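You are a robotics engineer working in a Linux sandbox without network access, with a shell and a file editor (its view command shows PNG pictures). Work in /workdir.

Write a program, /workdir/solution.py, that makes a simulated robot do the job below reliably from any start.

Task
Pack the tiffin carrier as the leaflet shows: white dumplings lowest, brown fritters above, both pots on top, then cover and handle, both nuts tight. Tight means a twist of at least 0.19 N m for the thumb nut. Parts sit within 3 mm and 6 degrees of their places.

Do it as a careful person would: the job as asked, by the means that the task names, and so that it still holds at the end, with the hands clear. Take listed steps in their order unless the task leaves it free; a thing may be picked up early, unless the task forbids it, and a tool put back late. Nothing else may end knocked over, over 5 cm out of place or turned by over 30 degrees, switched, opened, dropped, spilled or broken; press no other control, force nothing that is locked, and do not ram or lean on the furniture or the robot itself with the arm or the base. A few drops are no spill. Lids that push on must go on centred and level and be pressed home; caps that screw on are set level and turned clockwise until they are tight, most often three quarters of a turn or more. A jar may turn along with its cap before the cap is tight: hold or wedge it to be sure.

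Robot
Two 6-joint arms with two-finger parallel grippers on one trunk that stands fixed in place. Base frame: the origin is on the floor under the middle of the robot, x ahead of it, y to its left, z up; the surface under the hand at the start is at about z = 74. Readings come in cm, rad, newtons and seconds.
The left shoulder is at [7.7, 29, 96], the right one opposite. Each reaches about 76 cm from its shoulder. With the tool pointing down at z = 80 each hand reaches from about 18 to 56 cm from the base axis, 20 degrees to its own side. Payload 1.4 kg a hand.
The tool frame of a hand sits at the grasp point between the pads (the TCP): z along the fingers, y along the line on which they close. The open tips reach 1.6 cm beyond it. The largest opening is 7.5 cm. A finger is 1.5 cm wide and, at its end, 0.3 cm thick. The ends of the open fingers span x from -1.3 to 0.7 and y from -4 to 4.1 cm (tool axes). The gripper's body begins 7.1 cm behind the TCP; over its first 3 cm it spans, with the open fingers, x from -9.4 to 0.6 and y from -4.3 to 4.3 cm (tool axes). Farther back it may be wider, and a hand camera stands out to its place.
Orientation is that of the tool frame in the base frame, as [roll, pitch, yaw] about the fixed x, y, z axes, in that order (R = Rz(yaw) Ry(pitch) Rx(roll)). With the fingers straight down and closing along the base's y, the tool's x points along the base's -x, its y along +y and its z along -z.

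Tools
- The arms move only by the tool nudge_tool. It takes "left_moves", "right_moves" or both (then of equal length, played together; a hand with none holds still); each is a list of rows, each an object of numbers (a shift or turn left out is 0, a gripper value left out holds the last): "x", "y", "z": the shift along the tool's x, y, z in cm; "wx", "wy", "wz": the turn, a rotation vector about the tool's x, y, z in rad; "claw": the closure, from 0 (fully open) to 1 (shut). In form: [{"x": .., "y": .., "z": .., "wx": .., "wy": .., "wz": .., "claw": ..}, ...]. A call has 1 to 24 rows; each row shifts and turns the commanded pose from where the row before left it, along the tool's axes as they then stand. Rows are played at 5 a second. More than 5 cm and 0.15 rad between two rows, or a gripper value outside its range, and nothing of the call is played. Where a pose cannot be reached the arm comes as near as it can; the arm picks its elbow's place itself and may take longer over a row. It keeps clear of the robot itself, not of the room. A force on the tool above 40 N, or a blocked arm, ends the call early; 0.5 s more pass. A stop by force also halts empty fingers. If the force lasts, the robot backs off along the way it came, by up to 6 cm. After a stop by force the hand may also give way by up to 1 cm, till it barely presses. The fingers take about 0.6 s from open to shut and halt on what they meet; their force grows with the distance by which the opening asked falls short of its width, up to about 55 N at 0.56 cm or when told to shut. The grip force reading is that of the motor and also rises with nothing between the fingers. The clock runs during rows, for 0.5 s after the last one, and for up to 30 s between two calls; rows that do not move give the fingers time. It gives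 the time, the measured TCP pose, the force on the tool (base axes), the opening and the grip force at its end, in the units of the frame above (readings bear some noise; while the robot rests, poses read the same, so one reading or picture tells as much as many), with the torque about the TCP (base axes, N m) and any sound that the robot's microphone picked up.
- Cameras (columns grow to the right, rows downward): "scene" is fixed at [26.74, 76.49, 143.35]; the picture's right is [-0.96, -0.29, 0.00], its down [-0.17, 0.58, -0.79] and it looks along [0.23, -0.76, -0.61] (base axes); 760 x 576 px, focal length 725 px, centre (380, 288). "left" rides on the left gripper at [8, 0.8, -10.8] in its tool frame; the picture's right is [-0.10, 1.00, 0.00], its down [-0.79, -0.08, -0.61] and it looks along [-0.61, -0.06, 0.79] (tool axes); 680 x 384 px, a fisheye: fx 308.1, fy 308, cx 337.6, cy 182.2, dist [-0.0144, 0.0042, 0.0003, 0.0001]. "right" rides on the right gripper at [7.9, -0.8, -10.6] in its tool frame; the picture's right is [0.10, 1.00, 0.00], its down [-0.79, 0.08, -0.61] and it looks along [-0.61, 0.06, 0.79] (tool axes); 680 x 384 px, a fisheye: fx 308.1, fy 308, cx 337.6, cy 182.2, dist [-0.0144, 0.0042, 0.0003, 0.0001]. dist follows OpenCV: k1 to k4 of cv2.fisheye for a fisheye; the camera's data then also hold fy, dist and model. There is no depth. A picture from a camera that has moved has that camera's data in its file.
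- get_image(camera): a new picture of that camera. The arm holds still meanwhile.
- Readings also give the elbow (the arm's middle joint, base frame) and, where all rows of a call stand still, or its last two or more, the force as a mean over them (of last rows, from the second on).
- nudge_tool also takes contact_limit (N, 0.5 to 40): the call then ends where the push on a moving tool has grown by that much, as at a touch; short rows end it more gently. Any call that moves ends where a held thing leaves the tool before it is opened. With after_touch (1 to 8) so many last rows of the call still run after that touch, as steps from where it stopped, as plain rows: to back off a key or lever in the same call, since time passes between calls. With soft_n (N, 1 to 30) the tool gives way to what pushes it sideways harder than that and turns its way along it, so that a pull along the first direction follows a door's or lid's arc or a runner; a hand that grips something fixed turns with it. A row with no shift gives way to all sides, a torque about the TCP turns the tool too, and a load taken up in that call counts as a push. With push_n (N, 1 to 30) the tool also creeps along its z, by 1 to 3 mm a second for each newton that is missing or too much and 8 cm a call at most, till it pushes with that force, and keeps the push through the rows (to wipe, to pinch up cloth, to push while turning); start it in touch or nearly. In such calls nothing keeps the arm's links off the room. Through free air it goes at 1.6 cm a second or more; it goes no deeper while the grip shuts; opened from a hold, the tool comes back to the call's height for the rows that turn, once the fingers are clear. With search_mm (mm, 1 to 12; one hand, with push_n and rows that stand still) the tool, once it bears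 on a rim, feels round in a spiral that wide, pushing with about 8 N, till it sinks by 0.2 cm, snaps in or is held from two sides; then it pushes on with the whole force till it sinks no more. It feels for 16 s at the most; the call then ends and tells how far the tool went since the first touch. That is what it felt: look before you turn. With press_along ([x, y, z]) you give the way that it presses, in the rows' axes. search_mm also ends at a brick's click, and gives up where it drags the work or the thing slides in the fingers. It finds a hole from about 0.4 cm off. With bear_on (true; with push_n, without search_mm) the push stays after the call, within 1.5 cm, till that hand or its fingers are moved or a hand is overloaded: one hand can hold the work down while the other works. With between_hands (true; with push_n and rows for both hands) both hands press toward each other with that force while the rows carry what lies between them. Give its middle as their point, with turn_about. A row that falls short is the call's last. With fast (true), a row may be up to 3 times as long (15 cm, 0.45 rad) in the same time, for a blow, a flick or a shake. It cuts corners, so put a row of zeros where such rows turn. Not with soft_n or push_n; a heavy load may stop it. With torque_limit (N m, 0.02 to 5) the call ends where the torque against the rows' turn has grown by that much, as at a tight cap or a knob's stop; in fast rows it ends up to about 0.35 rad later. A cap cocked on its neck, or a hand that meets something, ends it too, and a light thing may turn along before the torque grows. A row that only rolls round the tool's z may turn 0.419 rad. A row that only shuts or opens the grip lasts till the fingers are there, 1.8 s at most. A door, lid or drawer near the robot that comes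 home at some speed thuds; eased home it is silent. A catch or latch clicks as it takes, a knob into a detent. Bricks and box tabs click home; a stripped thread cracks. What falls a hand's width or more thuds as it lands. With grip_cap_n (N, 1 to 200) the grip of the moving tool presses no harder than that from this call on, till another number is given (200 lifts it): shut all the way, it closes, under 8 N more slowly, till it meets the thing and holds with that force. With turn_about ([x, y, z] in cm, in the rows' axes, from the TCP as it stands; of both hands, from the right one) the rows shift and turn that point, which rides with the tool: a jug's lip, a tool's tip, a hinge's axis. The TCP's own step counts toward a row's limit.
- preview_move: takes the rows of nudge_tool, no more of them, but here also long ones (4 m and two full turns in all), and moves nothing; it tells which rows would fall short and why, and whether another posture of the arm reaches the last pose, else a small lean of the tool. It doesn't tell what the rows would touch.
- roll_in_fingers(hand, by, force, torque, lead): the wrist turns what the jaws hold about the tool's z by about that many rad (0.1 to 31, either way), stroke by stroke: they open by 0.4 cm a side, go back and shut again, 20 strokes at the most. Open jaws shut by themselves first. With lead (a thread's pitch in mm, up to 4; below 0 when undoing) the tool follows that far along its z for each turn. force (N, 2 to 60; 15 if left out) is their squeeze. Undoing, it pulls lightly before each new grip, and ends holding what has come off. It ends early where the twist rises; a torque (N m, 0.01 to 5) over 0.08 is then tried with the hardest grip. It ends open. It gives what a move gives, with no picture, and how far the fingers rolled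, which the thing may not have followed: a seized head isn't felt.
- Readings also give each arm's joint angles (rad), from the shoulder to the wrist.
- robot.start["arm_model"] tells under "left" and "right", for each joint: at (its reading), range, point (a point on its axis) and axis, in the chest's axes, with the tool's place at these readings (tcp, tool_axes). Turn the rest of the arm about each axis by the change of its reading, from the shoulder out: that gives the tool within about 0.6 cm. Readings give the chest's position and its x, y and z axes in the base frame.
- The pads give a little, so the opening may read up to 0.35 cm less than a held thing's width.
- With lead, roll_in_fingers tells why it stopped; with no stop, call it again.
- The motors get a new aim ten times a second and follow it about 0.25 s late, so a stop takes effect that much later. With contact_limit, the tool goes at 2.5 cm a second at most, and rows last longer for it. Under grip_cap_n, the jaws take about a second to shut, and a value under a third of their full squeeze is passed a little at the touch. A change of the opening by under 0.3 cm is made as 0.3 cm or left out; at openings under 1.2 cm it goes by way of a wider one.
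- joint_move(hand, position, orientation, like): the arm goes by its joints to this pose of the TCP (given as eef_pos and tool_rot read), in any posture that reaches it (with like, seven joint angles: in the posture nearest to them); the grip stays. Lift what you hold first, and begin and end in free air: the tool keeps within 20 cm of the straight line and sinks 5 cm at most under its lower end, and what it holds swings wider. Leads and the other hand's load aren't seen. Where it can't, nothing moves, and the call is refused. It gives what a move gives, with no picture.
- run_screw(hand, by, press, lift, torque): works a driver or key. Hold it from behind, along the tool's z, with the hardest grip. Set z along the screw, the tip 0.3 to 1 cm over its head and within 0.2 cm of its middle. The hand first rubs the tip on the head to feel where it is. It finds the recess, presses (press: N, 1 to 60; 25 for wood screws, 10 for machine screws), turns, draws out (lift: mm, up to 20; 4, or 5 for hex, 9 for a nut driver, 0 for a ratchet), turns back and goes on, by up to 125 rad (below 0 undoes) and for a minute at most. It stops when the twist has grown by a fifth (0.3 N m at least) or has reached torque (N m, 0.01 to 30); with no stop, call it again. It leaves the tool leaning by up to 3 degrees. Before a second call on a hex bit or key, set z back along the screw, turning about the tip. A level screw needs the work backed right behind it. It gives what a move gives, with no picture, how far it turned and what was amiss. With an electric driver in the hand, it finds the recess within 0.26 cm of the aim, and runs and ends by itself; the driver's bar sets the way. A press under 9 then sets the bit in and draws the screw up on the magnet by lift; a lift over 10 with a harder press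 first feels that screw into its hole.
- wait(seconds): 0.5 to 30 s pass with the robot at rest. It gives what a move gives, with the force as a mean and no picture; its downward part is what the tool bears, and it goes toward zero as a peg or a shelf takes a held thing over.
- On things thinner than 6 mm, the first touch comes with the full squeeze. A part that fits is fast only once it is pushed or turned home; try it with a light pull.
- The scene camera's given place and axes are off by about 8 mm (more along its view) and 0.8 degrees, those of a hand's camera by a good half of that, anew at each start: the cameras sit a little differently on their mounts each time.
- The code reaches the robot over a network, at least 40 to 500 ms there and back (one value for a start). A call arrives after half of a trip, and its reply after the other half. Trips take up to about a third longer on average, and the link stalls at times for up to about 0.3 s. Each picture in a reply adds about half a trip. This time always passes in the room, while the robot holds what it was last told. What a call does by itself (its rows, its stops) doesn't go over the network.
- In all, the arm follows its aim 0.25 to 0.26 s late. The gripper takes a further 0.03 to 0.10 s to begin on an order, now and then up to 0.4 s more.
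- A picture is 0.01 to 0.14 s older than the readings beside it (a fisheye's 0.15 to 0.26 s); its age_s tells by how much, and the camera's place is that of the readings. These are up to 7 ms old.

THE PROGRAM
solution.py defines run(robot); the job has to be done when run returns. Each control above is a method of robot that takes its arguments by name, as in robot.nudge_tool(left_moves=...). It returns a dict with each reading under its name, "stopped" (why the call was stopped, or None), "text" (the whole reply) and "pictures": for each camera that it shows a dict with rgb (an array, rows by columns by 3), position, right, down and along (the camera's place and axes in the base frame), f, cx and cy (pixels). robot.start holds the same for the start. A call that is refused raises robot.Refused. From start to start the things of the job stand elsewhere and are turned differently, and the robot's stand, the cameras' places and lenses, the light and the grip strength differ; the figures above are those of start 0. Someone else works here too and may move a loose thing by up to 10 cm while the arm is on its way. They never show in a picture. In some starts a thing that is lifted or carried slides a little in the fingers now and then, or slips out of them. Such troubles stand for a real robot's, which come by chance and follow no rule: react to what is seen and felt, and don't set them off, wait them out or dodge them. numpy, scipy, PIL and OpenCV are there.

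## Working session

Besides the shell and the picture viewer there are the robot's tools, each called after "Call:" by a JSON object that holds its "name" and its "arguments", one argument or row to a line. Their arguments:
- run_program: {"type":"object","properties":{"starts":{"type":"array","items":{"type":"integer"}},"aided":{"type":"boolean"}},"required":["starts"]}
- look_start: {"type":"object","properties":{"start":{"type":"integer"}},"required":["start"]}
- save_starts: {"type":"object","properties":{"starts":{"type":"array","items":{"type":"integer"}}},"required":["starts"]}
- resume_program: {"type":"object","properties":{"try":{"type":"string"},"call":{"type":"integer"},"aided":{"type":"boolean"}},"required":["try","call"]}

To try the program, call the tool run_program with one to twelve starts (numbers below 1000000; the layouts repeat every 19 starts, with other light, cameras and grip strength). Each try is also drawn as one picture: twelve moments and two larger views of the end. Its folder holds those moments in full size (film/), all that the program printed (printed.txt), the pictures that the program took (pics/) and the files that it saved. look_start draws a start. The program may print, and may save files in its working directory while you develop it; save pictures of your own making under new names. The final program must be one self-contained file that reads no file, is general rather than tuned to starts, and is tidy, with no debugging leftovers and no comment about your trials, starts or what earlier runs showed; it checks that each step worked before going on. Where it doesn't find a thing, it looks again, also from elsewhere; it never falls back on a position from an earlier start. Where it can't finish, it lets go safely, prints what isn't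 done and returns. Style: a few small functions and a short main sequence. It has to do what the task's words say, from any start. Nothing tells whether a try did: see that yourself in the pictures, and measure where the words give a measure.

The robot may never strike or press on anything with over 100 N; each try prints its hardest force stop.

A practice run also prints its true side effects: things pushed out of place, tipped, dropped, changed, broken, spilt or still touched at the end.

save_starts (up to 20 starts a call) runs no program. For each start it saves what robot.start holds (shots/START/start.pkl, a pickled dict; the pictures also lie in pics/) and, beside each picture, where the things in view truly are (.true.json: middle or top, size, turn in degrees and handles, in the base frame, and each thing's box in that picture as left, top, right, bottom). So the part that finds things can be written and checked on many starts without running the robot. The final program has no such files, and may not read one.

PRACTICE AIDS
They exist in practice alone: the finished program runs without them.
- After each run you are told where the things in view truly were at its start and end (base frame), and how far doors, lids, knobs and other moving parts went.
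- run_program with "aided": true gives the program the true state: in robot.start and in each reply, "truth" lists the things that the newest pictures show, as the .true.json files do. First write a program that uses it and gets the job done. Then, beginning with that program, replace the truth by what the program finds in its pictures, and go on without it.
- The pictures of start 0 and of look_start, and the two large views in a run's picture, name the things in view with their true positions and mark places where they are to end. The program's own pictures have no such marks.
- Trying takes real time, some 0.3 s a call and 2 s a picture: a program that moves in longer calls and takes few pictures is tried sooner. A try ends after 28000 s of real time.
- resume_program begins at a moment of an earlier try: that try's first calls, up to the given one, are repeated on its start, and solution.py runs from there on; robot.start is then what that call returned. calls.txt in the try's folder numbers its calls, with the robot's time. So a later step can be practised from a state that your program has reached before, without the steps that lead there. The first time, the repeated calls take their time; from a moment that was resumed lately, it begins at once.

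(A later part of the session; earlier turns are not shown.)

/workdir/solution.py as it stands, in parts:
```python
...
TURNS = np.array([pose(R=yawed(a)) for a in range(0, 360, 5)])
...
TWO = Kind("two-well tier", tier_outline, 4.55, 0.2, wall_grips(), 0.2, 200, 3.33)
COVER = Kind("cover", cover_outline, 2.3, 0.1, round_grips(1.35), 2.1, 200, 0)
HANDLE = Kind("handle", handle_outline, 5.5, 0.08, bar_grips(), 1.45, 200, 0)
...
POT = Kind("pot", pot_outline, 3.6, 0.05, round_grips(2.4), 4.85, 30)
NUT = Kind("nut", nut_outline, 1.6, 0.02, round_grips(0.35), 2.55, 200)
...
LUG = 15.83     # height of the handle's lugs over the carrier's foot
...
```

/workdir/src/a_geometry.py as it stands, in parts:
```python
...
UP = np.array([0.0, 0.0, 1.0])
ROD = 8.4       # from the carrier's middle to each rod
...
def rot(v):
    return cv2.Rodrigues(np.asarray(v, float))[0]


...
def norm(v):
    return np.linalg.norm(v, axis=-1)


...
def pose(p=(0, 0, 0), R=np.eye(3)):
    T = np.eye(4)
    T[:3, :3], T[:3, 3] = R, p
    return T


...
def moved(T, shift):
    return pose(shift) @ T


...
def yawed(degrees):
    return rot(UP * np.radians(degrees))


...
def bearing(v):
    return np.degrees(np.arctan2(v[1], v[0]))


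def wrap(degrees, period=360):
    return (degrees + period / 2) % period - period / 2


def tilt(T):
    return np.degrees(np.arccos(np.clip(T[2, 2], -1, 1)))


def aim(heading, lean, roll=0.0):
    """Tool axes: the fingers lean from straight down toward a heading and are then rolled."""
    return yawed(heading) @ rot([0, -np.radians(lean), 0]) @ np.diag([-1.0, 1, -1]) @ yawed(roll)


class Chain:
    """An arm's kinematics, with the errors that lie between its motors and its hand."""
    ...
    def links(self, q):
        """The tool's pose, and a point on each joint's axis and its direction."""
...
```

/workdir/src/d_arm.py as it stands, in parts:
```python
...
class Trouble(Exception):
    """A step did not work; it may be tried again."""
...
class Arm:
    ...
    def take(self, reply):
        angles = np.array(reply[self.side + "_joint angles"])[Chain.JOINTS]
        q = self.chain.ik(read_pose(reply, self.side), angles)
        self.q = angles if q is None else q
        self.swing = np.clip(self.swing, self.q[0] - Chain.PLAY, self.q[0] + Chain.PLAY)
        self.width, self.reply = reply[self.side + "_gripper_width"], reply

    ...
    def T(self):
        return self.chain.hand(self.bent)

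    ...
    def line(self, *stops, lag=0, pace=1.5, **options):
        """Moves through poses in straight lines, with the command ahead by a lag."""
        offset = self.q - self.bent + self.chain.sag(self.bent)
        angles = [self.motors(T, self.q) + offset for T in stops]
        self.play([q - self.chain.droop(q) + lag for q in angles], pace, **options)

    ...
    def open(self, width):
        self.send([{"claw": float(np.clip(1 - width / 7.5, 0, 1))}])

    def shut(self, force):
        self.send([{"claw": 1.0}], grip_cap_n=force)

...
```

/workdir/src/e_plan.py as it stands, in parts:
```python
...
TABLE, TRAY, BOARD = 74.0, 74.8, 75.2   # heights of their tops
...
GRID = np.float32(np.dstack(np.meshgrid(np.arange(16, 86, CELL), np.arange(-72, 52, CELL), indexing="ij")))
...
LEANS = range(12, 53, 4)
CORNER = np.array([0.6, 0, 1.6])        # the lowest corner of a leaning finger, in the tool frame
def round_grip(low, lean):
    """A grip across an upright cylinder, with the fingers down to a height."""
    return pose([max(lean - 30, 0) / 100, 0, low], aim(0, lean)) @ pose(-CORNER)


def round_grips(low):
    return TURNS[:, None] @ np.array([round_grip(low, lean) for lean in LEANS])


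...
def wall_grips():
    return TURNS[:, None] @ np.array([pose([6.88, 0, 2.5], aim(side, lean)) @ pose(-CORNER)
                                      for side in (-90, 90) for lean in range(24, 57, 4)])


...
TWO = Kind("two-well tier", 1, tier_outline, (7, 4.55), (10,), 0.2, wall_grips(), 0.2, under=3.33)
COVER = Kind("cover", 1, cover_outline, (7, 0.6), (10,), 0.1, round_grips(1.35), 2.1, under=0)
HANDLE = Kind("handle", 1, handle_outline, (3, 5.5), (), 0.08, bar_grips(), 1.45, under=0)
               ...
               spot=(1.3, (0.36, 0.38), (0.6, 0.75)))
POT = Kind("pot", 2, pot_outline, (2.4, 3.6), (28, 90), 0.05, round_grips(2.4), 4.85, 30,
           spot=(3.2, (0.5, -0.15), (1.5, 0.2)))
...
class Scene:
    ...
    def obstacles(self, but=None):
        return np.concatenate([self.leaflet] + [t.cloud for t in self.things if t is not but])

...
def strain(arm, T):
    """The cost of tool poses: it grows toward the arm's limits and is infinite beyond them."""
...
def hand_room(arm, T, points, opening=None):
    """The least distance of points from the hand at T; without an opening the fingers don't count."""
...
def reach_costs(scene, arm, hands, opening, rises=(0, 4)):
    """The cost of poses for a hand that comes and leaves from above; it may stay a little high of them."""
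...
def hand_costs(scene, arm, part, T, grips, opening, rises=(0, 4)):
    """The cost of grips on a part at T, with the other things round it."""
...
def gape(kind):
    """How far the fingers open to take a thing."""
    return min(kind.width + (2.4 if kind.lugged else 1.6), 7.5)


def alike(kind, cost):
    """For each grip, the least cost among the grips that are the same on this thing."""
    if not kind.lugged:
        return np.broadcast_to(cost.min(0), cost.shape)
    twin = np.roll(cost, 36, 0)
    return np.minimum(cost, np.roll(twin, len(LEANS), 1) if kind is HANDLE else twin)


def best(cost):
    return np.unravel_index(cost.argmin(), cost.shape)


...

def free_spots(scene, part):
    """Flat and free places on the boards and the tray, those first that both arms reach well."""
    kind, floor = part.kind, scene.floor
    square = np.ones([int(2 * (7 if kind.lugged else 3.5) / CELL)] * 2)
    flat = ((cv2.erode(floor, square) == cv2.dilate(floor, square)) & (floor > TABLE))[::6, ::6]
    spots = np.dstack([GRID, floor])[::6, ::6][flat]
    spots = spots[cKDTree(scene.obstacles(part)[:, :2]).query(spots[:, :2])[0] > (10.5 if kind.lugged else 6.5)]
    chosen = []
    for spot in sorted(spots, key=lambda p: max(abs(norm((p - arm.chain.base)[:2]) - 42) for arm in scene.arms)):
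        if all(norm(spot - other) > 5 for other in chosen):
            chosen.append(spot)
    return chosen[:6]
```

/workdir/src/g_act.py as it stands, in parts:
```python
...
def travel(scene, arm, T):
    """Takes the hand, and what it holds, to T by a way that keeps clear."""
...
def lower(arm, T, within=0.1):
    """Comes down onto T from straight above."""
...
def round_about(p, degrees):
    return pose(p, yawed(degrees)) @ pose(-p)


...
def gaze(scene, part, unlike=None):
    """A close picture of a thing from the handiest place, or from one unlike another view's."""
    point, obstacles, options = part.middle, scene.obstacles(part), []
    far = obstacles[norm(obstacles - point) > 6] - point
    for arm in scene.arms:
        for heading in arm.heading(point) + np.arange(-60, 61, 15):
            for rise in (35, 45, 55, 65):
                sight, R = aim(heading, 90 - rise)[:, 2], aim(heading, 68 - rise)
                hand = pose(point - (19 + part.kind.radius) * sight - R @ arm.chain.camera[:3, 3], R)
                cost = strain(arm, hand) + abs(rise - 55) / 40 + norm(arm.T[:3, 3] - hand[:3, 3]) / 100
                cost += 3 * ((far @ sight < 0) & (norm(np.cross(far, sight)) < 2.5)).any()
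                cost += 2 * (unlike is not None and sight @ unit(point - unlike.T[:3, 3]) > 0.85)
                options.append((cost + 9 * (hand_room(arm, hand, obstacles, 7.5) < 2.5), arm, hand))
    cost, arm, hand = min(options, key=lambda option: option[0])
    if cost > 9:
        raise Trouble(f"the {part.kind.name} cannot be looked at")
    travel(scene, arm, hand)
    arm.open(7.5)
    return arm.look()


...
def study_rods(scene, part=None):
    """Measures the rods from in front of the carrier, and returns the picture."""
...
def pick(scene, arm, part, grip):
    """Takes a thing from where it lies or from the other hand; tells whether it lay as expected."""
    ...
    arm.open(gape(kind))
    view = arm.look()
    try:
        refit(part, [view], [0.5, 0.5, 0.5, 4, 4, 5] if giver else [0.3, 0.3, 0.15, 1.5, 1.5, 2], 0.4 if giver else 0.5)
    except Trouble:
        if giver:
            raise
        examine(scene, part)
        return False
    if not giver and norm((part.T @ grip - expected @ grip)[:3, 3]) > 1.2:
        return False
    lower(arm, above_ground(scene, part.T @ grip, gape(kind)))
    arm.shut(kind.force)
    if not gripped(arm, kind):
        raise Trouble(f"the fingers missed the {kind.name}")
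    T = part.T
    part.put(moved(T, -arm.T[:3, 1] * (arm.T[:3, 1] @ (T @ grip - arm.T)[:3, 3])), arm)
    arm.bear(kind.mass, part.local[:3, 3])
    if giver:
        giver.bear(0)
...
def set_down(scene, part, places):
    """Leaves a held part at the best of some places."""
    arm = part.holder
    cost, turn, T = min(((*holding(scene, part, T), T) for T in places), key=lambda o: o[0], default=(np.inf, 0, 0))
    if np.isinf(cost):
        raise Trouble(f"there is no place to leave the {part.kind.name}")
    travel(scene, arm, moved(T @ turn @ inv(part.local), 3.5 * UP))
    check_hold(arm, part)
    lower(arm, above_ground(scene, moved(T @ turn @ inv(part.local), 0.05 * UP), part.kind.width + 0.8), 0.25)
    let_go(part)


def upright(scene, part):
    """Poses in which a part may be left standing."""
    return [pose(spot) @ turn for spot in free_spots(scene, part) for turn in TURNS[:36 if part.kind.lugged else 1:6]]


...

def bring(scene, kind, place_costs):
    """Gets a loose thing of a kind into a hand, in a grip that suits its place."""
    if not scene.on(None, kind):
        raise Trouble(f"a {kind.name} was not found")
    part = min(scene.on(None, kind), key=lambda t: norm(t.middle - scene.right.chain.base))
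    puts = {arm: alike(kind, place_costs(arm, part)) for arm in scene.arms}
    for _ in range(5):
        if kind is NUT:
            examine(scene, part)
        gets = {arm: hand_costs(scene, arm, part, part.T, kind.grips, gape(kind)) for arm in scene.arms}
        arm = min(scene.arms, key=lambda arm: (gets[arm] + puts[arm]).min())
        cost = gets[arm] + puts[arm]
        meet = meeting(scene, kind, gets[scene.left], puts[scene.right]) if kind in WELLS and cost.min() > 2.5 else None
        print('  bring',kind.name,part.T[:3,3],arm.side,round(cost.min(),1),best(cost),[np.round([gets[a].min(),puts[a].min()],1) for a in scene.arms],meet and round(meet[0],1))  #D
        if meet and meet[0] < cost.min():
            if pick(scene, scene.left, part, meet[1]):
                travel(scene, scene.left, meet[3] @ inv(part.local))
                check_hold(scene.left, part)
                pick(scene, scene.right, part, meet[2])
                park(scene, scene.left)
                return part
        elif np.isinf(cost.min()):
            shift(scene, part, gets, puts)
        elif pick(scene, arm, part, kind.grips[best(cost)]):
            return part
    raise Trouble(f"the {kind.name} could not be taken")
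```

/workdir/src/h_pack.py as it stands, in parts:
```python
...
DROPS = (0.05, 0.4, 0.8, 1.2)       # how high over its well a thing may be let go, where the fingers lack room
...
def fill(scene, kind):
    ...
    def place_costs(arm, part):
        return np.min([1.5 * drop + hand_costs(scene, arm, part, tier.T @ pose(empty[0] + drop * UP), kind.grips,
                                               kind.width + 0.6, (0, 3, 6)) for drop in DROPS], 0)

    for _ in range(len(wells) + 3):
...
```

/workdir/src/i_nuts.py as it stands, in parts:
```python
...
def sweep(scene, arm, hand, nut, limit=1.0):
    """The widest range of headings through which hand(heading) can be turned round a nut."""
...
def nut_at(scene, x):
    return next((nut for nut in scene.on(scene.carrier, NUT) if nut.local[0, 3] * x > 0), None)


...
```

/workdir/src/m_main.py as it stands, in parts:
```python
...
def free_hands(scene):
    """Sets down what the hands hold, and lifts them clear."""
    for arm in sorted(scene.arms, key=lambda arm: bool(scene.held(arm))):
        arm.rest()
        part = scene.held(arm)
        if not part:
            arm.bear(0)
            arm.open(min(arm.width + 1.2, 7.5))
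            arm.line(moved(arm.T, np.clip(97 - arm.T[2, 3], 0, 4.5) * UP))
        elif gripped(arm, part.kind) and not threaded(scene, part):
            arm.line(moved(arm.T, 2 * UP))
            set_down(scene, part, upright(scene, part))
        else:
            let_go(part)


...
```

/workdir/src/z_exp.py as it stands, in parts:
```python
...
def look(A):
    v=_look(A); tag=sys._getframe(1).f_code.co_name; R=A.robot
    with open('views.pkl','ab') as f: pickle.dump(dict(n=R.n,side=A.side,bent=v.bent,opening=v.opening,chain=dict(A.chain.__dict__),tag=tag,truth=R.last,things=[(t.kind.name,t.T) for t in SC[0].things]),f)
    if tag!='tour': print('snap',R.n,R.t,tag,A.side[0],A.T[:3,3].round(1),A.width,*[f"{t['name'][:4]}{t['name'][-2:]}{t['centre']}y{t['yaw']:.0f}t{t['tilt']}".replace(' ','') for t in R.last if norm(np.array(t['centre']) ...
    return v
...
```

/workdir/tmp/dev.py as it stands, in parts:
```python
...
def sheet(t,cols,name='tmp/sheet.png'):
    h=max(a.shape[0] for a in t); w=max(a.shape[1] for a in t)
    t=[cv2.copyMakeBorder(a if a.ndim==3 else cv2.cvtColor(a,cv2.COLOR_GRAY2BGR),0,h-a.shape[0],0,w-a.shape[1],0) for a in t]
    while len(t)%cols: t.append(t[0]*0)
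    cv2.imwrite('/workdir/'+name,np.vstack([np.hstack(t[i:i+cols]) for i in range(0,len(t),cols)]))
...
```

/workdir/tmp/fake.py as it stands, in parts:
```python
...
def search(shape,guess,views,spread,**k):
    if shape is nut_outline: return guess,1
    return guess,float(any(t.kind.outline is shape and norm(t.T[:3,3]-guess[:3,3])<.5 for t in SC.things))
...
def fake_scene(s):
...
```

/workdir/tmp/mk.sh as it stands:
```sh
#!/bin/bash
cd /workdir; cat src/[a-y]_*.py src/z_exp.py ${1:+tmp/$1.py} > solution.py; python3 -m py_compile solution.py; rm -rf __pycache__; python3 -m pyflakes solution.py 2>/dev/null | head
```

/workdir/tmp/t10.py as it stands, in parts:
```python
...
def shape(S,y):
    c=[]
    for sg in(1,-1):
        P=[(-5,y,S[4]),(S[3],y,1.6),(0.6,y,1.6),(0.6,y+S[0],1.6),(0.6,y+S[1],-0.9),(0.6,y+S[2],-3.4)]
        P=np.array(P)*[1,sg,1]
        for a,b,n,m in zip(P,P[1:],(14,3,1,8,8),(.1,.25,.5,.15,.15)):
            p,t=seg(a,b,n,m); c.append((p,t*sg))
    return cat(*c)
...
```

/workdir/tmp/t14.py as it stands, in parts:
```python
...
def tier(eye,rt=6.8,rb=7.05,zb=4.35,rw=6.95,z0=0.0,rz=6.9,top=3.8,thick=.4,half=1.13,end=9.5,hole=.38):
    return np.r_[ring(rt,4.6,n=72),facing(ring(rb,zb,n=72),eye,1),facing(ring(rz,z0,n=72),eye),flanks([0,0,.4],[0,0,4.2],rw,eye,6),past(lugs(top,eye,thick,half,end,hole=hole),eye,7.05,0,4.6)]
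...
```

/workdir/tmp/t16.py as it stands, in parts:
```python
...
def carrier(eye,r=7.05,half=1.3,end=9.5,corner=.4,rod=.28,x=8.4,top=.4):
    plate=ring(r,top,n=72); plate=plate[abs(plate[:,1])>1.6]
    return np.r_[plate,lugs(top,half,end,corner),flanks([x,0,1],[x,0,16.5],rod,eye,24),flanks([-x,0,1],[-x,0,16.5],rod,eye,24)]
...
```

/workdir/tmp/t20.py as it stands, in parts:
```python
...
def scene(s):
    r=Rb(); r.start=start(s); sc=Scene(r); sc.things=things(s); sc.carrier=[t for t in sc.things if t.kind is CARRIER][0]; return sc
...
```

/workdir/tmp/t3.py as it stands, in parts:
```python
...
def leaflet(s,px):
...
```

```bash
cd /workdir && cat > tmp/t47.py <<'EOF'
import sys; A=sys.argv; sys.argv=sys.argv[:1]
exec(open('tmp/fake.py').read())
for s,kind in ((5,POT),(8,TWO),(11,TWO),(16,NUT),(13,NUT)):
    sc=fake_scene(s); print('layout',s,'carrier',sc.carrier.T[:3,3],round(bearing(sc.carrier.T[:3,0])))
    for t in sc.on(None,kind):
        print(' ',t.kind.name,t.T[:3,3],'tilt',round(tilt(t.T)),round(bearing(t.T[:3,2])),'yaw',round(bearing(t.T[:3,0])))
        for a in sc.arms:
            H=t.T@kind.grips; st=strain(a,H); st4=strain(a,pose(4*UP)@H); rc=reach_costs(sc,a,H,gape(kind)); hc=hand_costs(sc,a,t,t.T,kind.grips,gape(kind))
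            print('   ',a.side,'dist',norm((t.T[:3,3]-a.chain.base)[:2]).round(1),'n strain',np.isfinite(st).sum(),np.isfinite(st4).sum(),'reach',np.isfinite(rc).sum(),'hand',np.isfinite(hc).sum(),st.min().round(2),rc.min().round(2),hc.min().round(2))
    print('  spots',np.round(free_spots(sc,t),1).tolist())
EOF
python3 tmp/t47.py; grep -A12 "layout 8\|layout 11" tmp/o1.txt | head -0; grep -B3 TROUBLE tmp/o1.txt tmp/o2.txt | cut -c1-220
```

```text
layout 5 carrier [ 56.16 -11.2   74.  ] -90
  pot [45.37 14.05 74.94] tilt 1 -59 yaw 0
    left dist 42.5 n strain 441 441 reach 441 hand 415 0.0 0.0 0.11
    right dist 59.1 n strain 142 123 reach 123 hand 121 0.0 0.0 0.33
  pot [64.74  9.9  74.92] tilt 32 2 yaw 0
    left dist 62.1 n strain 0 0 reach 0 hand 0 inf inf inf
    right dist 71.0 n strain 0 0 reach 0 hand 0 inf inf inf
  spots [[49.0, 22.5, 75.2], [38.5, -30.0, 75.2], [53.5, 19.5, 75.2], [49.0, 28.5, 75.2], [59.5, 19.5, 75.2]]
layout 8 carrier [ 64.66 -10.9   74.  ] -87
  two-well tier [ 69.07 -55.27  75.07] tilt 0 58 yaw 21
    left dist 106.1 n strain 0 0 reach 0 hand 0 inf inf inf
    right dist 68.0 n strain 71 63 reach 63 hand 41 0.08 0.09 0.72
  spots []
layout 11 carrier [ 65.63 -15.    74.  ] -89
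  two-well tier [ 70.95 -48.57  75.09] tilt 9 8 yaw 30
    left dist 101.9 n strain 0 0 reach 0 hand 0 inf inf inf
    right dist 67.5 n strain 9 1 reach 1 hand 0 0.81 0.9 inf
  spots [[59.5, -46.5, 75.2], [62.5, -51.0, 75.2]]
layout 16 carrier [57.44 -7.87 74.  ] -85
  nut [49.49 11.96 75.11] tilt 1 110 yaw 0
    left dist 47.1 n strain 1075 1071 reach 838 hand 605 0.0 0.0 0.17
    right dist 60.4 n strain 326 330 reach 111 hand 56 0.0 0.0 0.65
  nut [33.65 11.25 75.36] tilt 178 105 yaw 0
    left dist 33.4 n strain 1259 1229 reach 41 hand 41 0.0 1.02 3.11
    right dist 49.7 n strain 925 924 reach 22 hand 22 0.0 1.78 3.87
  spots []
layout 13 carrier [54.22 -7.02 74.  ] -90
  nut [52.44 11.9  74.64] tilt 58 -87 yaw -7
    left dist 49.8 n strain 478 484 reach 108 hand 81 0.02 0.15 1.06
    right dist 62.5 n strain 857 869 reach 28 hand 2 0.11 0.68 2.04
  nut [29.18 12.11 76.12] tilt 161 76 yaw -121
    left dist 29.3 n strain 1281 1259 reach 809 hand 621 0.0 0.02 2.02
    right dist 48.1 n strain 1082 1093 reach 585 hand 549 0.0 0.0 2.06
  spots [[43.0, 16.5, 75.2], [49.0, 18.0, 75.2]]
tmp/o1.txt-   nest 0.8 0.05
tmp/o1.txt-   in well? pot [ 0.  0. -0.] 0.0
tmp/o1.txt-  bring pot [64.74  9.9  74.92] left inf (np.int64(0), np.int64(0)) [array([inf, inf]), array([inf, 1.2])] None
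tmp/o1.txt:TROUBLE the pots the pot is out of reach fill/bring/shift
--
tmp/o1.txt-== step the fritters cpu 7 calls 242
tmp/o1.txt-   seated? two-well tier [0. 0. 0. 0. 0. 0.] 0.0
tmp/o1.txt-  bring two-well tier [ 69.07 -55.27  75.07] left inf (np.int64(0), np.int64(0)) [array([inf, inf]), array([0.7, 0.5])] None
tmp/o1.txt:TROUBLE the top tier the two-well tier is out of reach stack/bring/shift
--
tmp/o1.txt-== step the fritters cpu 6 calls 241
tmp/o1.txt-   seated? two-well tier [0. 0. 0. 0. 0. 0.] 0.0
tmp/o1.txt-  bring two-well tier [ 70.95 -48.57  75.09] left inf (np.int64(0), np.int64(0)) [array([inf, inf]), array([inf, 0.6])] None
tmp/o1.txt:TROUBLE the top tier the two-well tier is out of reach stack/bring/shift
--
tmp/o2.txt-== step the handle cpu 13 calls 351
tmp/o2.txt-   examine nut [33.65 11.25 75.36] 178 105 1
tmp/o2.txt-  bring nut [33.65 11.25 75.36] left inf (np.int64(0), np.int64(0)) [array([3. , 1.7]), array([3.8, 0.7])] None
tmp/o2.txt:TROUBLE the nuts the nut is out of reach fasten/place_nut/bring/shift
```

```bash
cd /workdir && cat > tmp/t47.py <<'EOF'
import sys; A=sys.argv; sys.argv=sys.argv[:1]
exec(open('tmp/fake.py').read())
P=np.arange(-176,181,4)
sc=fake_scene(16); sc.things=[sc.carrier]+sc.on(None,NUT)
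t=[t for t in sc.on(None,NUT) if tilt(t.T)>90][0]
for a in sc.arms:
    hc=hand_costs(sc,a,t,t.T,NUT.grips,gape(NUT)); print(a.side,{int(p):round(float(c),1) for p,c in zip(P,hc.min(0)) if c<99})
print(np.round(free_spots(sc,t),1))
for T in upright(sc,t)[:6]:
  for a in sc.arms:
    c=np.min([reach_costs(sc,a,T @ turn @ pose(1.29 * UP, rot([0, np.pi / 2, 0])) @ pose(-1.03 * UP)@NUT.grips,gape(NUT)).min(0) for turn in TURNS[::6]],0)
    print(T[:3,3],a.side,{int(p):round(float(c),1) for p,c in zip(P,c) if c<99 and abs(p)>115})
m=np.uint8((sc.floor-74)*150)[::-1,::-1].copy(); m=cv2.cvtColor(m,cv2.COLOR_GRAY2BGR)
c=((t.T[:2,3]-GRID[0,0])/CELL).astype(int); cv2.circle(m,(m.shape[1]-1-c[1],m.shape[0]-1-c[0]),5,(0,255,255),1); cv2.imwrite('tmp/sheet.png',cv2.resize(m,None,fx=2,fy=2))
sc=fake_scene(8); t=sc.on(None,TWO)[0]; sc.things=[sc.carrier,t]+sc.on(None,NUT,POT,COVER,HANDLE)
a=sc.right; print(hand_costs(sc,a,t,t.T,TWO.grips,gape(TWO)).min(0)); print(np.round(free_spots(sc,t),1))
for T in upright(sc,t)[::6]: print(T[:3,3],reach_costs(sc,a,T@TWO.grips,gape(TWO)).min(0))
EOF
python3 tmp/t47.py
```

```text
left {-176: 3.0, -172: 3.1, -168: 3.1, 176: 4.0, 180: 3.1}
right {-176: 4.1, -172: 3.8, 176: 4.5, 180: 4.1}
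[[ 38.5   0.   74.8]
 [ 38.5  -6.   74.8]
 [ 38.5 -12.   74.8]
 [ 41.5  12.   75.2]
 [ 41.5 -16.5  74.8]
 [ 41.5  18.   75.2]]
[38.5  0.  74.8] left {-140: 1.1, -136: 0.6, -132: 0.6, -128: 0.5, -124: 0.5, -120: 0.5, -116: 0.5, 116: 0.0, 120: 0.0, 124: 0.0, 128: 0.0, 132: 0.0, 136: 0.0, 140: 0.0, 144: 0.1, 148: 0.8}
[38.5  0.  74.8] right {-140: 1.2, -136: 0.7, -132: 0.6, -128: 0.5, -124: 0.5, -120: 0.5, -116: 0.5, 116: 0.0, 120: 0.0, 124: 0.0, 128: 0.0, 132: 0.0, 136: 0.0, 140: 0.0, 144: 0.0, 148: 0.7}
[38.5 -6.  74.8] left {-140: 1.3, -136: 0.8, -132: 0.7, -128: 0.6, -124: 0.6, -120: 0.6, -116: 0.6, 116: 0.0, 120: 0.0, 124: 0.0, 128: 0.0, 132: 0.0, 136: 0.0, 140: 0.0, 144: 0.0, 148: 0.7}
[38.5 -6.  74.8] right {-140: 1.3, -136: 0.8, -132: 0.5, -128: 0.4, -124: 0.4, -120: 0.4, -116: 0.4, 116: 0.0, 120: 0.0, 124: 0.0, 128: 0.0, 132: 0.0, 136: 0.0, 140: 0.1, 144: 0.1, 148: 0.8}
[ 38.5 -12.   74.8] left {-136: 1.3, -132: 0.9, -128: 0.9, -124: 0.9, -120: 0.9, -116: 1.0, 116: 0.0, 120: 0.0, 124: 0.0, 128: 0.0, 132: 0.0, 136: 0.0, 140: 0.0, 144: 0.0, 148: 0.7}
[ 38.5 -12.   74.8] right {-140: 1.2, -136: 0.6, -132: 0.4, -128: 0.4, -124: 0.3, -120: 0.3, -116: 0.3, 116: 0.0, 120: 0.0, 124: 0.0, 128: 0.0, 132: 0.0, 136: 0.1, 140: 0.1, 144: 0.2, 148: 1.0}
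[41.5 12.  75.2] left {-140: 1.0, -136: 0.6, -132: 0.4, -128: 0.4, -124: 0.4, -120: 0.3, -116: 0.3, 116: 0.0, 120: 0.0, 124: 0.0, 128: 0.0, 132: 0.0, 136: 0.0, 140: 0.1, 144: 0.2, 148: 0.3}
[41.5 12.  75.2] right {-136: 1.9, -132: 1.8, -128: 1.7, -124: 1.6, -120: 1.5, -116: 1.5, 116: 0.2, 120: 0.1, 124: 0.0, 128: 0.0, 132: 0.0, 136: 0.0, 140: 0.0, 144: 0.0, 148: 0.0}
[ 41.5 -16.5  74.8] left {-132: 2.0, -128: 1.9, -124: 1.8, -120: 1.8, -116: 1.8, 116: 0.5, 120: 0.2, 124: 0.1, 128: 0.0, 132: 0.0, 136: 0.0, 140: 0.0, 144: 0.0, 148: 0.6}
[ 41.5 -16.5  74.8] right {-136: 0.8, -132: 0.4, -128: 0.4, -124: 0.4, -120: 0.4, -116: 0.4, 116: 0.0, 120: 0.0, 124: 0.0, 128: 0.0, 132: 0.0, 136: 0.1, 140: 0.1, 144: 0.2, 148: 1.0}
[41.5 18.  75.2] left {-140: 1.0, -136: 0.8, -132: 0.4, -128: 0.4, -124: 0.4, -120: 0.4, -116: 0.3, 116: 0.0, 120: 0.0, 124: 0.0, 128: 0.0, 132: 0.1, 136: 0.1, 140: 0.2, 144: 0.3, 148: 0.4}
[41.5 18.  75.2] right {-120: 2.4, -116: 2.3, 116: 1.2, 120: 0.8, 124: 0.4, 128: 0.1, 132: 0.0, 136: 0.0, 140: 0.0, 144: 0.0, 148: 0.0}
[ inf  inf  inf  inf  inf  inf 0.98 0.74 0.72  inf  inf  inf  inf  inf  inf 1.21 0.88 0.79]
[[61.  21.  75.2]]
[61.  21.  75.2] [inf inf inf inf inf inf inf inf inf inf inf inf inf inf inf inf inf inf]
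```

```bash
cd /workdir && python3 - <<'EOF'
p='src/e_plan.py'; s=open(p).read()
s=s.replace('''def round_grips(low):
    return TURNS[:, None] @ np.array([round_grip(low, lean) for lean in LEANS])
''','''def round_grips(low, leans=LEANS):
    return TURNS[:, None] @ np.array([round_grip(low, lean) for lean in leans])
''')
s=s.replace('''    return TURNS[:, None] @ np.array([pose([6.88, 0, 2.5], aim(side, lean)) @ pose(-CORNER)
                                      for side in (-90, 90) for lean in range(24, 57, 4)])
''','''    return TURNS[:, None] @ np.array([pose([6.88, 0, 2.5 + max(lean - 44, 0) / 22], aim(side, lean)) @ pose(-CORNER)
                                      for side in (-90, 90) for lean in range(24, 69, 4)])
''')
s=s.replace("0.05, round_grips(2.4), 4.85","0.05, round_grips(2.4, range(0, 85, 4)), 4.85")
s=s.replace("0.1, round_grips(1.35), 2.1","0.1, round_grips(1.35, range(12, 65, 4)), 2.1")
old=s[s.index('def free_spots'):]
new='''def free_spots(scene, part):
    """Flat and free places on the boards and the tray, those first that both arms reach well."""
    lugged, floor, square = part.kind.lugged, scene.floor, np.ones((29, 29))
    flat = ((cv2.erode(floor, square) == cv2.dilate(floor, square)) & (floor > (TRAY if lugged else TABLE)))[::4, ::4]
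    spots = np.dstack([GRID, floor])[::4, ::4][flat]
    spots = spots[cKDTree(scene.obstacles(part)[:, :2]).query(spots[:, :2])[0] > (10.2 if lugged else 6.5)]
    chosen = []
    for spot in sorted(spots, key=lambda p: max(abs(norm((p - arm.chain.base)[:2]) - 42) for arm in scene.arms)):
        if all(norm(spot - other) > 5 for other in chosen):
            chosen.append(spot)
    return chosen[:10]
'''
s=s.replace(old,new); open(p,'w').write(s)
p='src/g_act.py'; s=open(p).read()
old=s[s.index('def upright('):s.index('def bring(')]
new='''def resting(scene, part):
    """Poses in which a part may be left: upright, and a nut also on its side or upside down."""
    spots = [pose(spot) for spot in free_spots(scene, part)]
    yield [spot @ turn for spot in spots for turn in TURNS[:36 if part.kind.lugged else 1:6]]
    if part.kind is NUT:
        yield [spot @ turn @ pose(1.29 * UP, rot([0, np.pi / 2, 0])) @ pose(-1.03 * UP) for spot in spots[:3] for turn in TURNS[::6]]
        yield [spot @ pose(1.6 * UP, rot([0, np.pi, 0])) for spot in spots[:5]]


def shift(scene, part, gets, puts):
    """Leaves a thing where it can be taken better. A nut may need several such moves to come upright."""
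    kind = part.kind
    for places in resting(scene, part):
        options = []
        for T in places:
            there = {arm: reach_costs(scene, arm, T @ kind.grips, gape(kind)) for arm in scene.arms}
            later = min((there[arm] + puts[arm]).min() for arm in scene.arms)
            options += [(alike(kind, there[arm]) + later, arm, T) for arm in scene.arms]
        for cost, arm, T in sorted(options, key=lambda option: (gets[option[1]] + option[0]).min())[:12]:
            cost = cost + gets[arm]
            if np.isfinite(cost.min()):
                cost += alike(kind, hand_costs(scene, arm, part, T, kind.grips, gape(kind)))
            if np.isfinite(cost.min()):
                print('   shift',arm.side,round(cost.min(),1),best(cost),T[:3,3],round(tilt(T)),round(bearing(T[:3,2])))  #D
                if pick(scene, arm, part, kind.grips[best(cost)]):
                    set_down(scene, part, [T])
                return
        puts = {arm: reduce(np.minimum, [o[0] for o in options if o[1] is arm], np.inf) for arm in scene.arms}
    raise Trouble(f"the {kind.name} is out of reach")


'''
s=s.replace(old,new).replace("    for _ in range(5):\n        if kind is NUT","    for _ in range(7):\n        if kind is NUT"); open(p,'w').write(s)
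p='src/m_main.py'; s=open(p).read()
s=s.replace("upright(scene, part))","sum(resting(scene, part), []))"); open(p,'w').write(s)
EOF
(python3 tmp/fake.py [5,6,8,11] > tmp/o1.txt 2>&1 &  python3 tmp/fake.py [12,13,16] > tmp/o2.txt 2>&1; wait); cat tmp/o1.txt tmp/o2.txt | grep "layout\|TROUBLE\|shift\|Error\|line \|step the nuts\|bring nut\|bring pot\|bring two" | sed 's/np.int64//g' | cut -c1-200 | uniq
```

```text
######## layout 5
  bring two-well tier [ 60.27 -43.15  75.09] right 0.6 ((6), (2)) [array([inf, 1.1]), array([0.2, 0.3])] None
  bring pot [45.37 14.05 74.94] right 1.2 ((12), (11)) [array([0.1, 2.4]), array([0.3, 0.9])] None
  bring pot [64.74  9.9  74.92] left 3.1 ((68), (18)) [array([1. , 1.2]), array([inf, 1.2])] None
  bring nut [36.71  8.19 75.01] right 1.1 ((8), (56)) [array([0.1, 2.1]), array([0.2, 0.7])] None
  bring nut [57.14 11.26 75.09] left 1.1 ((67), (56)) [array([0.2, 0.7]), array([0.6, 0.7])] None
== step the nuts cpu 17 calls 489
######## layout 6
  bring two-well tier [ 64.55 -51.5   75.11] right 1.8 ((13), (5)) [array([inf, inf]), array([0.4, 0.6])] None
  bring pot [58.91 12.   74.98] right 1.9 ((8), (15)) [array([0.3, 3.2]), array([0.7, 1.2])] None
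  bring pot [69.55 15.12 74.9 ] left 3.0 ((6), (16)) [array([0.5, 1.8]), array([inf,  2.])] None
  bring nut [43.5   8.08 74.7 ] left inf ((0), (0)) [array([0.6, inf]), array([0.1, 0.7])] None
   shift right 1.6 ((18), (42)) [ 44.  -15.   74.8] 0 0
  bring nut [ 44.   -15.    74.85] right 1.2 ((71), (56)) [array([0.3, inf]), array([0.1, 0.7])] None
  bring nut [50.64 17.55 75.23] left 1.4 ((65), (57)) [array([0.1, 0.9]), array([0.5, 1. ])] None
== step the nuts cpu 16 calls 527
######## layout 8
  bring two-well tier [ 69.07 -55.27  75.07] left inf ((0), (0)) [array([inf, inf]), array([0.7, 0.5])] None
   shift right 2.0 ((11), (8)) [ 66.  -46.   75.2] 0 0
  bring two-well tier [ 65.91 -45.96  75.15] right 0.9 ((9), (5)) [array([inf, inf]), array([0.4, 0.5])] None
  bring pot [50.36 13.55 75.06] right 1.8 ((5), (15)) [array([0.2, 3.8]), array([0.4, 1.2])] None
  bring pot [70.4   7.37 74.93] left inf ((0), (0)) [array([0.8, 3.3]), array([inf, 1.9])] None
   shift left 3.2 ((68), (14)) [57.   8.  75.2] 0 0
  bring pot [57.    8.   75.25] right 2.3 ((12), (13)) [array([0.2, 3.3]), array([0.5, 1.9])] None
  bring nut [44.66  6.1  75.18] right 1.3 ((14), (56)) [array([0.2, inf]), array([0.3, 0.7])] None
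  bring nut [43.08 10.98 75.18] right 1.5 ((7), (58)) [array([0.1, 1.2]), array([0.2, 1. ])] None
== step the nuts cpu 16 calls 535
######## layout 11
  bring two-well tier [ 70.95 -48.57  75.09] left inf ((0), (0)) [array([inf, inf]), array([0.8, 0.6])] None
   shift right 2.3 ((14), (10)) [ 60.  -46.   75.2] 0 0
  bring two-well tier [ 59.92 -45.97  75.15] right 1.1 ((6), (5)) [array([inf, inf]), array([0.3, 0.6])] None
  bring pot [52.83  6.47 74.98] right 1.8 ((8), (14)) [array([0.2, 5.2]), array([0.3, 1.3])] None
  bring pot [62.9  12.49 74.95] right 4.2 ((11), (16)) [array([0.3, 7.7]), array([1.7, 1.9])] None
  bring nut [41.07  5.14 74.26] right 2.2 ((15), (56)) [array([ 0., inf]), array([0.1, 0.8])] None
TROUBLE the nuts the nut cannot be looked at fasten/place_nut/bring/examine/examine/gaze
######## layout 12
  bring two-well tier [ 71.53 -51.81  75.14] left inf ((0), (0)) [array([inf, inf]), array([0.6, 0.5])] None
   shift right 1.7 ((9), (8)) [44.  21.  75.2] 0 0
  bring two-well tier [43.95 20.93 75.15] right 0.9 ((9), (5)) [array([0.1, inf]), array([0.4, 0.5])] None
  bring pot [56.84  9.03 75.02] right 1.8 ((4), (14)) [array([0.3, 5.2]), array([0.5, 1.2])] None
  bring pot [64.42  7.26 74.99] right 2.6 ((6), (14)) [array([0.5, 7.8]), array([0.7, 1.7])] None
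  bring nut [40.81  9.95 75.2 ] right 1.1 ((11), (56)) [array([0.1, inf]), array([0.2, 0.7])] None
  bring nut [49.26  5.42 74.68] left 2.2 ((56), (61)) [array([0.8, 1.5]), array([0.2, 0.9])] None
== step the nuts cpu 17 calls 515
######## layout 13
  bring two-well tier [ 53.97 -42.6   75.09] right 0.6 ((6), (2)) [array([inf, 0.5]), array([0.2, 0.3])] None
  bring pot [32.64 18.45 75.01] right 1.1 ((12), (10)) [array([0.1, 1.7]), array([0.2, 0.8])] None
  bring pot [60.44 11.12 74.59] left 1.6 ((62), (15)) [array([0.6, 1. ]), array([2.1, 1.1])] None
  bring nut [29.18 12.11 76.12] left inf ((0), (0)) [array([1.9, 1.3]), array([1.9, 0.7])] None
   shift left 5.3 ((32), (15)) [35.48  4.11 76.09] 90 60
  bring nut [35.48  4.11 76.15] left 2.3 ((69), (59)) [array([0.8, 1.3]), array([1.3, 0.7])] None
  bring nut [52.44 11.9  74.64] left 2.7 ((60), (61)) [array([1.1, 0.7]), array([inf, 0.7])] None
== step the nuts cpu 21 calls 504
######## layout 16
  bring two-well tier [ 61.59 -50.52  75.04] right 1.4 ((28), (17)) [array([inf, 0.7]), array([0.3, 0.4])] None
  bring pot [43.18  9.75 74.95] right 1.4 ((6), (12)) [array([0.1, 1.9]), array([0.2, 1. ])] None
  bring pot [60.84  8.97 74.97] left 1.7 ((64), (15)) [array([0.3, 1. ]), array([1.3, 1.6])] None
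  bring nut [33.65 11.25 75.36] left inf ((0), (0)) [array([3. , 1.7]), array([3.8, 0.7])] None
   shift left 8.3 ((51), (0)) [41.  12.  76.8] 180 0
  bring nut [41.   12.   76.85] left inf ((0), (0)) [array([2.3, 1.7]), array([2.1, 0.7])] None
   shift right 5.5 ((44), (13)) [ 38.52 -10.89  76.09] 90 120
  bring nut [ 38.51 -10.89  76.14] right 1.5 ((8), (56)) [array([0.2, 1.7]), array([0.8, 0.7])] None
  bring nut [49.49 11.96 75.11] left 1.1 ((65), (56)) [array([0.1, 0.7]), array([0.4, 0.7])] None
== step the nuts cpu 21 calls 523
```

```bash
cd /workdir && python3 - <<'EOF'
p='src/g_act.py'; s=open(p).read()
s=s.replace('''def shift(scene, part, gets, puts):
    """Leaves a thing where it can be taken better. A nut may need several such moves to come upright."""''','''def shift(scene, part, gets, puts, limit):
    """Leaves a thing where it can be taken better, if that costs less than a limit. A nut may need several such moves."""''')
s=s.replace('''            if np.isfinite(cost.min()):
                cost += alike(kind, hand_costs(scene, arm, part, T, kind.grips, gape(kind)))
            if np.isfinite(cost.min()):''','''            if cost.min() < limit:
                cost += alike(kind, hand_costs(scene, arm, part, T, kind.grips, gape(kind)))
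            if cost.min() < limit:''')
s=s.replace('''                    set_down(scene, part, [T])
                return
''','''                    set_down(scene, part, [T])
                return True
''').replace('''    raise Trouble(f"the {kind.name} is out of reach")


def bring''','''    return False


def bring''')
s=s.replace('''        elif np.isinf(cost.min()):
            shift(scene, part, gets, puts)
        elif pick''','''        elif cost.min() > 4 and shift(scene, part, gets, puts, cost.min()):
            continue
        elif np.isinf(cost.min()):
            raise Trouble(f"the {kind.name} is out of reach")
        elif pick''')
open(p,'w').write(s)
p='src/h_pack.py'; s=open(p).read()
s=s.replace('''        return np.min([1.5 * drop + hand_costs(scene, arm, part, tier.T @ pose(empty[0] + drop * UP), kind.grips,
                                               kind.width + 0.6, (0, 3, 6)) for drop in DROPS], 0)
''','''        cost = np.min([1.5 * drop + hand_costs(scene, arm, part, tier.T @ pose(empty[0] + drop * UP), kind.grips,
                                               kind.width + 0.6, (0, 3, 6)) for drop in DROPS], 0)
        return cost + 4 * (kind.grips[..., 2, 2] > -0.6)     # better steep enough for the camera to see the tier
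''')
open(p,'w').write(s)
EOF
cat > tmp/t47.py <<'EOF'
import sys; A=sys.argv; sys.argv=sys.argv[:1]
exec(open('tmp/fake.py').read())
sc=fake_scene(11)
for t in sc.on(None,NUT): print(t.T[:3,3],tilt(t.T),bearing(t.T[:3,2]))
print(sc.leaflet.min(0),sc.leaflet.max(0))
EOF
python3 tmp/t47.py; (python3 tmp/fake.py [5,6,8] > tmp/o1.txt 2>&1 &  python3 tmp/fake.py [12,13,16] > tmp/o2.txt 2>&1; wait); cat tmp/o1.txt tmp/o2.txt | grep -A1 "layout\|TROUBLE\|shift\|Error\|line \|bring pot" | sed 's/np.int64//g' | grep -v "^--\|seated" | cut -c1-200 | uniq
```

```text
[70.69 10.26 75.05] 1.4534395251516439 0.724380382544901
[41.07  5.14 74.26] 20.555332275034516 175.93868943610323
[ 76.75 -29.52  74.96] [ 91.48  11.28 100.06]
######## layout 5
  bring pot [45.37 14.05 74.94] right 1.2 ((12), (11)) [array([0.1, 2.4]), array([0.3, 0.9])] None
   nest 0.8 0.05
  bring pot [64.74  9.9  74.92] left 7.1 ((68), (18)) [array([1. , 5.2]), array([inf, 1.2])] None
   nest 1.3 0.4
######## layout 6
  bring pot [58.91 12.   74.98] right 2.4 ((8), (13)) [array([0.3, 7.2]), array([0.7, 1.4])] None
   nest 1.4 0.05
  bring pot [69.55 15.12 74.9 ] left 7.0 ((6), (16)) [array([0.5, 5.8]), array([inf,  2.])] None
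   shift left 3.0 ((68), (13)) [45.  -8.  74.8] 0 0
  bring pot [45.   -8.   74.85] right 2.4 ((5), (13)) [array([0.2, 5.8]), array([0.1, 2. ])] None
   nest 1.9 0.05
   shift right 1.6 ((18), (42)) [ 44.  -15.   74.8] 0 0
   examine nut [ 44.   -15.    74.85] 0 -8 1
######## layout 8
   shift right 2.0 ((11), (8)) [ 66.  -46.   75.2] 0 0
  bring two-well tier [ 65.91 -45.96  75.15] right 0.9 ((9), (5)) [array([inf, inf]), array([0.4, 0.5])] None
  bring pot [50.36 13.55 75.06] right 1.9 ((6), (13)) [array([0.2, 7.8]), array([0.4, 1.4])] None
   nest 1.3 0.05
  bring pot [70.4   7.37 74.93] left inf ((0), (0)) [array([0.8, 7.3]), array([inf, 1.9])] None
   shift left 3.2 ((68), (14)) [52.   9.  75.2] 0 0
  bring pot [52.    9.   75.25] right 2.3 ((5), (13)) [array([0.2, 7.3]), array([0.4, 1.9])] None
   nest 1.8 0.05
######## layout 12
   shift right 1.7 ((9), (8)) [44.  21.  75.2] 0 0
  bring two-well tier [43.95 20.93 75.15] right 0.9 ((9), (5)) [array([0.1, inf]), array([0.4, 0.5])] None
  bring pot [56.84  9.03 75.02] right 1.8 ((5), (13)) [array([0.3, 9.2]), array([0.5, 1.3])] None
   nest 1.2 0.05
  bring pot [64.42  7.26 74.99] right 2.9 ((6), (13)) [array([ 0.5, 11.8]), array([0.7, 1.7])] None
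   nest 1.6 0.05
######## layout 13
  bring pot [32.64 18.45 75.01] right 1.1 ((12), (10)) [array([0.1, 1.7]), array([0.2, 0.8])] None
   nest 0.8 0.05
  bring pot [60.44 11.12 74.59] left 1.7 ((66), (13)) [array([0.6, 1.1]), array([2.1, 1.1])] None
   nest 1.0 0.05
   shift left 5.3 ((32), (15)) [35.48  4.11 76.09] 90 60
   examine nut [35.48  4.11 76.15] 90 60 1
######## layout 16
  bring pot [43.18  9.75 74.95] right 1.4 ((6), (12)) [array([0.1, 1.9]), array([0.2, 1. ])] None
   nest 1.0 0.05
  bring pot [60.84  8.97 74.97] left 1.9 ((64), (13)) [array([0.3, 1.5]), array([1.3, 1.6])] None
   nest 1.4 0.05
   shift left 8.3 ((51), (0)) [41.  12.  76.8] 180 0
   examine nut [41.   12.   76.85] 180 143 1
   shift right 5.5 ((44), (13)) [ 38.52 -10.89  76.09] 90 120
   examine nut [ 38.51 -10.89  76.14] 90 120 1
```

```bash
cd /workdir && python3 - <<'EOF'
p='src/g_act.py'; s=open(p).read()
s=s.replace('''            for rise in (35, 45, 55, 65):
                sight, R = aim(heading, 90 - rise)[:, 2], aim(heading, 68 - rise)
                hand = pose(point - (19 + part.kind.radius) * sight - R @ arm.chain.camera[:3, 3], R)
                cost = strain(arm, hand) + abs(rise - 55) / 40 + norm(arm.T[:3, 3] - hand[:3, 3]) / 100
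''','''            for rise, lean, away in ((65, 3, 19), (55, 13, 19), (45, 23, 19), (35, 33, 19), (45, 32, 22), (35, 42, 25)):
                sight, R = aim(heading, 90 - rise)[:, 2], aim(heading, lean)
                hand = pose(point - (away + part.kind.radius) * sight - R @ arm.chain.camera[:3, 3], R)
                cost = strain(arm, hand) + abs(lean - 13) / 40 + away / 10 + norm(arm.T[:3, 3] - hand[:3, 3]) / 100
''').replace("cost + 9 * (hand_room(arm, hand, obstacles, 7.5) < 2.5), arm, hand","cost if hand_room(arm, hand, obstacles, 7.5) > 2.5 else np.inf, arm, hand").replace('''    if cost > 9:
        raise Trouble(f"the {part.kind.name} cannot be looked''','''    if np.isinf(cost):
        raise Trouble(f"the {part.kind.name} cannot be looked''')
open(p,'w').write(s)
EOF
python3 tmp/fake.py [11] | tail -22 | grep -v "stroke \|nut at"| cut -c1-200
cat > tmp/x20.py <<'EOF'
def probe(scene):
    """tighten further in small steps, then undo, reading the torque"""
    for x in (ROD,-ROD):
        study_rods(scene); nut=nut_at(scene,x); axis=np.r_[nut.T[:2,3],scene.carrier.T[2,3]+LUG]
        hand=lambda heading,lean: pose(axis,yawed(heading))@pose([0.2,0,0])@round_grip(0.7,lean)
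        arm,lean,low,high=max([(arm,lean,*sweep(scene,arm,lambda h:hand(h,lean),nut,0.7)) for arm in scene.arms for lean in range(40,73,8)],key=lambda o:o[3]-o[2])
        h0=high-4 if x>0 else low+4; sg=-1 if x>0 else 1
        travel(scene,arm,moved(hand(h0,lean),3*UP)); arm.open(JAWS)
        T,share=search(nut_outline,nut.T,[arm.look()],[0.3,0.3,0.3,0.5,0.5,0.1]); print('nut',T[:3,3]-axis,share)
        if share>.45: axis[:2]=T[:2,3]
        lower(arm,hand(h0,lean)); arm.shut(200); T=arm.T; arm.look(); r=arm.robot.wait(seconds=.5); s=arm.side
        print('PROBE',s,sg,lean,'M0',r[s+'_ft_torque'],r[s+'_finger_force'])
        for a in range(3,min(62,int(high-low-4)),3):
            arm.line(round_about(axis,sg*a)@T); r0=arm.reply; r=arm.robot.wait(seconds=.5); arm.take(r)
            print('P',a,round(sg*wrap(bearing(arm.T[:3,2])-bearing(T[:3,2])),1),arm.T[:3,3]-(round_about(axis,sg*a)@T)[:3,3],r[s+'_wrist_force'],r[s+'_ft_torque'],np.degrees(arm.lag).round(1),wrench(arm,axis+UP))
            if a%12==0: arm.look()
            if abs(r[s+'_ft_torque'][2])>.9: break
        arm.open(JAWS); arm.line(moved(arm.T,3.5*UP))
def wrench(A,p):
    T,P,X=A.chain.links(A.q); tau=A.lag*Chain.STIFFNESS; p=p+T[:3,3]-A.T[:3,3]
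    J=np.c_[np.cross(X,p-P)@T[:3,1]/100,X@UP][4:]
    return np.linalg.solve(J,tau[4:]).round(3)
PROBE=probe
EOF
tmp/mk.sh x20
```

```text
  visit 0 194 2 1
   strokes right 72 -21.603316434519183 58.396683565480814
   nut seen [0.   0.   0.67] 1
  visit 1 242 2 1
   strokes left 72 -63.89002316884595 0.1099768311540501
   nut seen [0. 0. 0.] 1
  visit 2 2 2 2
   strokes right 72 -21.604614886852268 58.39538511314773
   nut seen [0. 0. 0.] 1
  visit 3 2 2 3
== step the nuts cpu 15 calls 556
```

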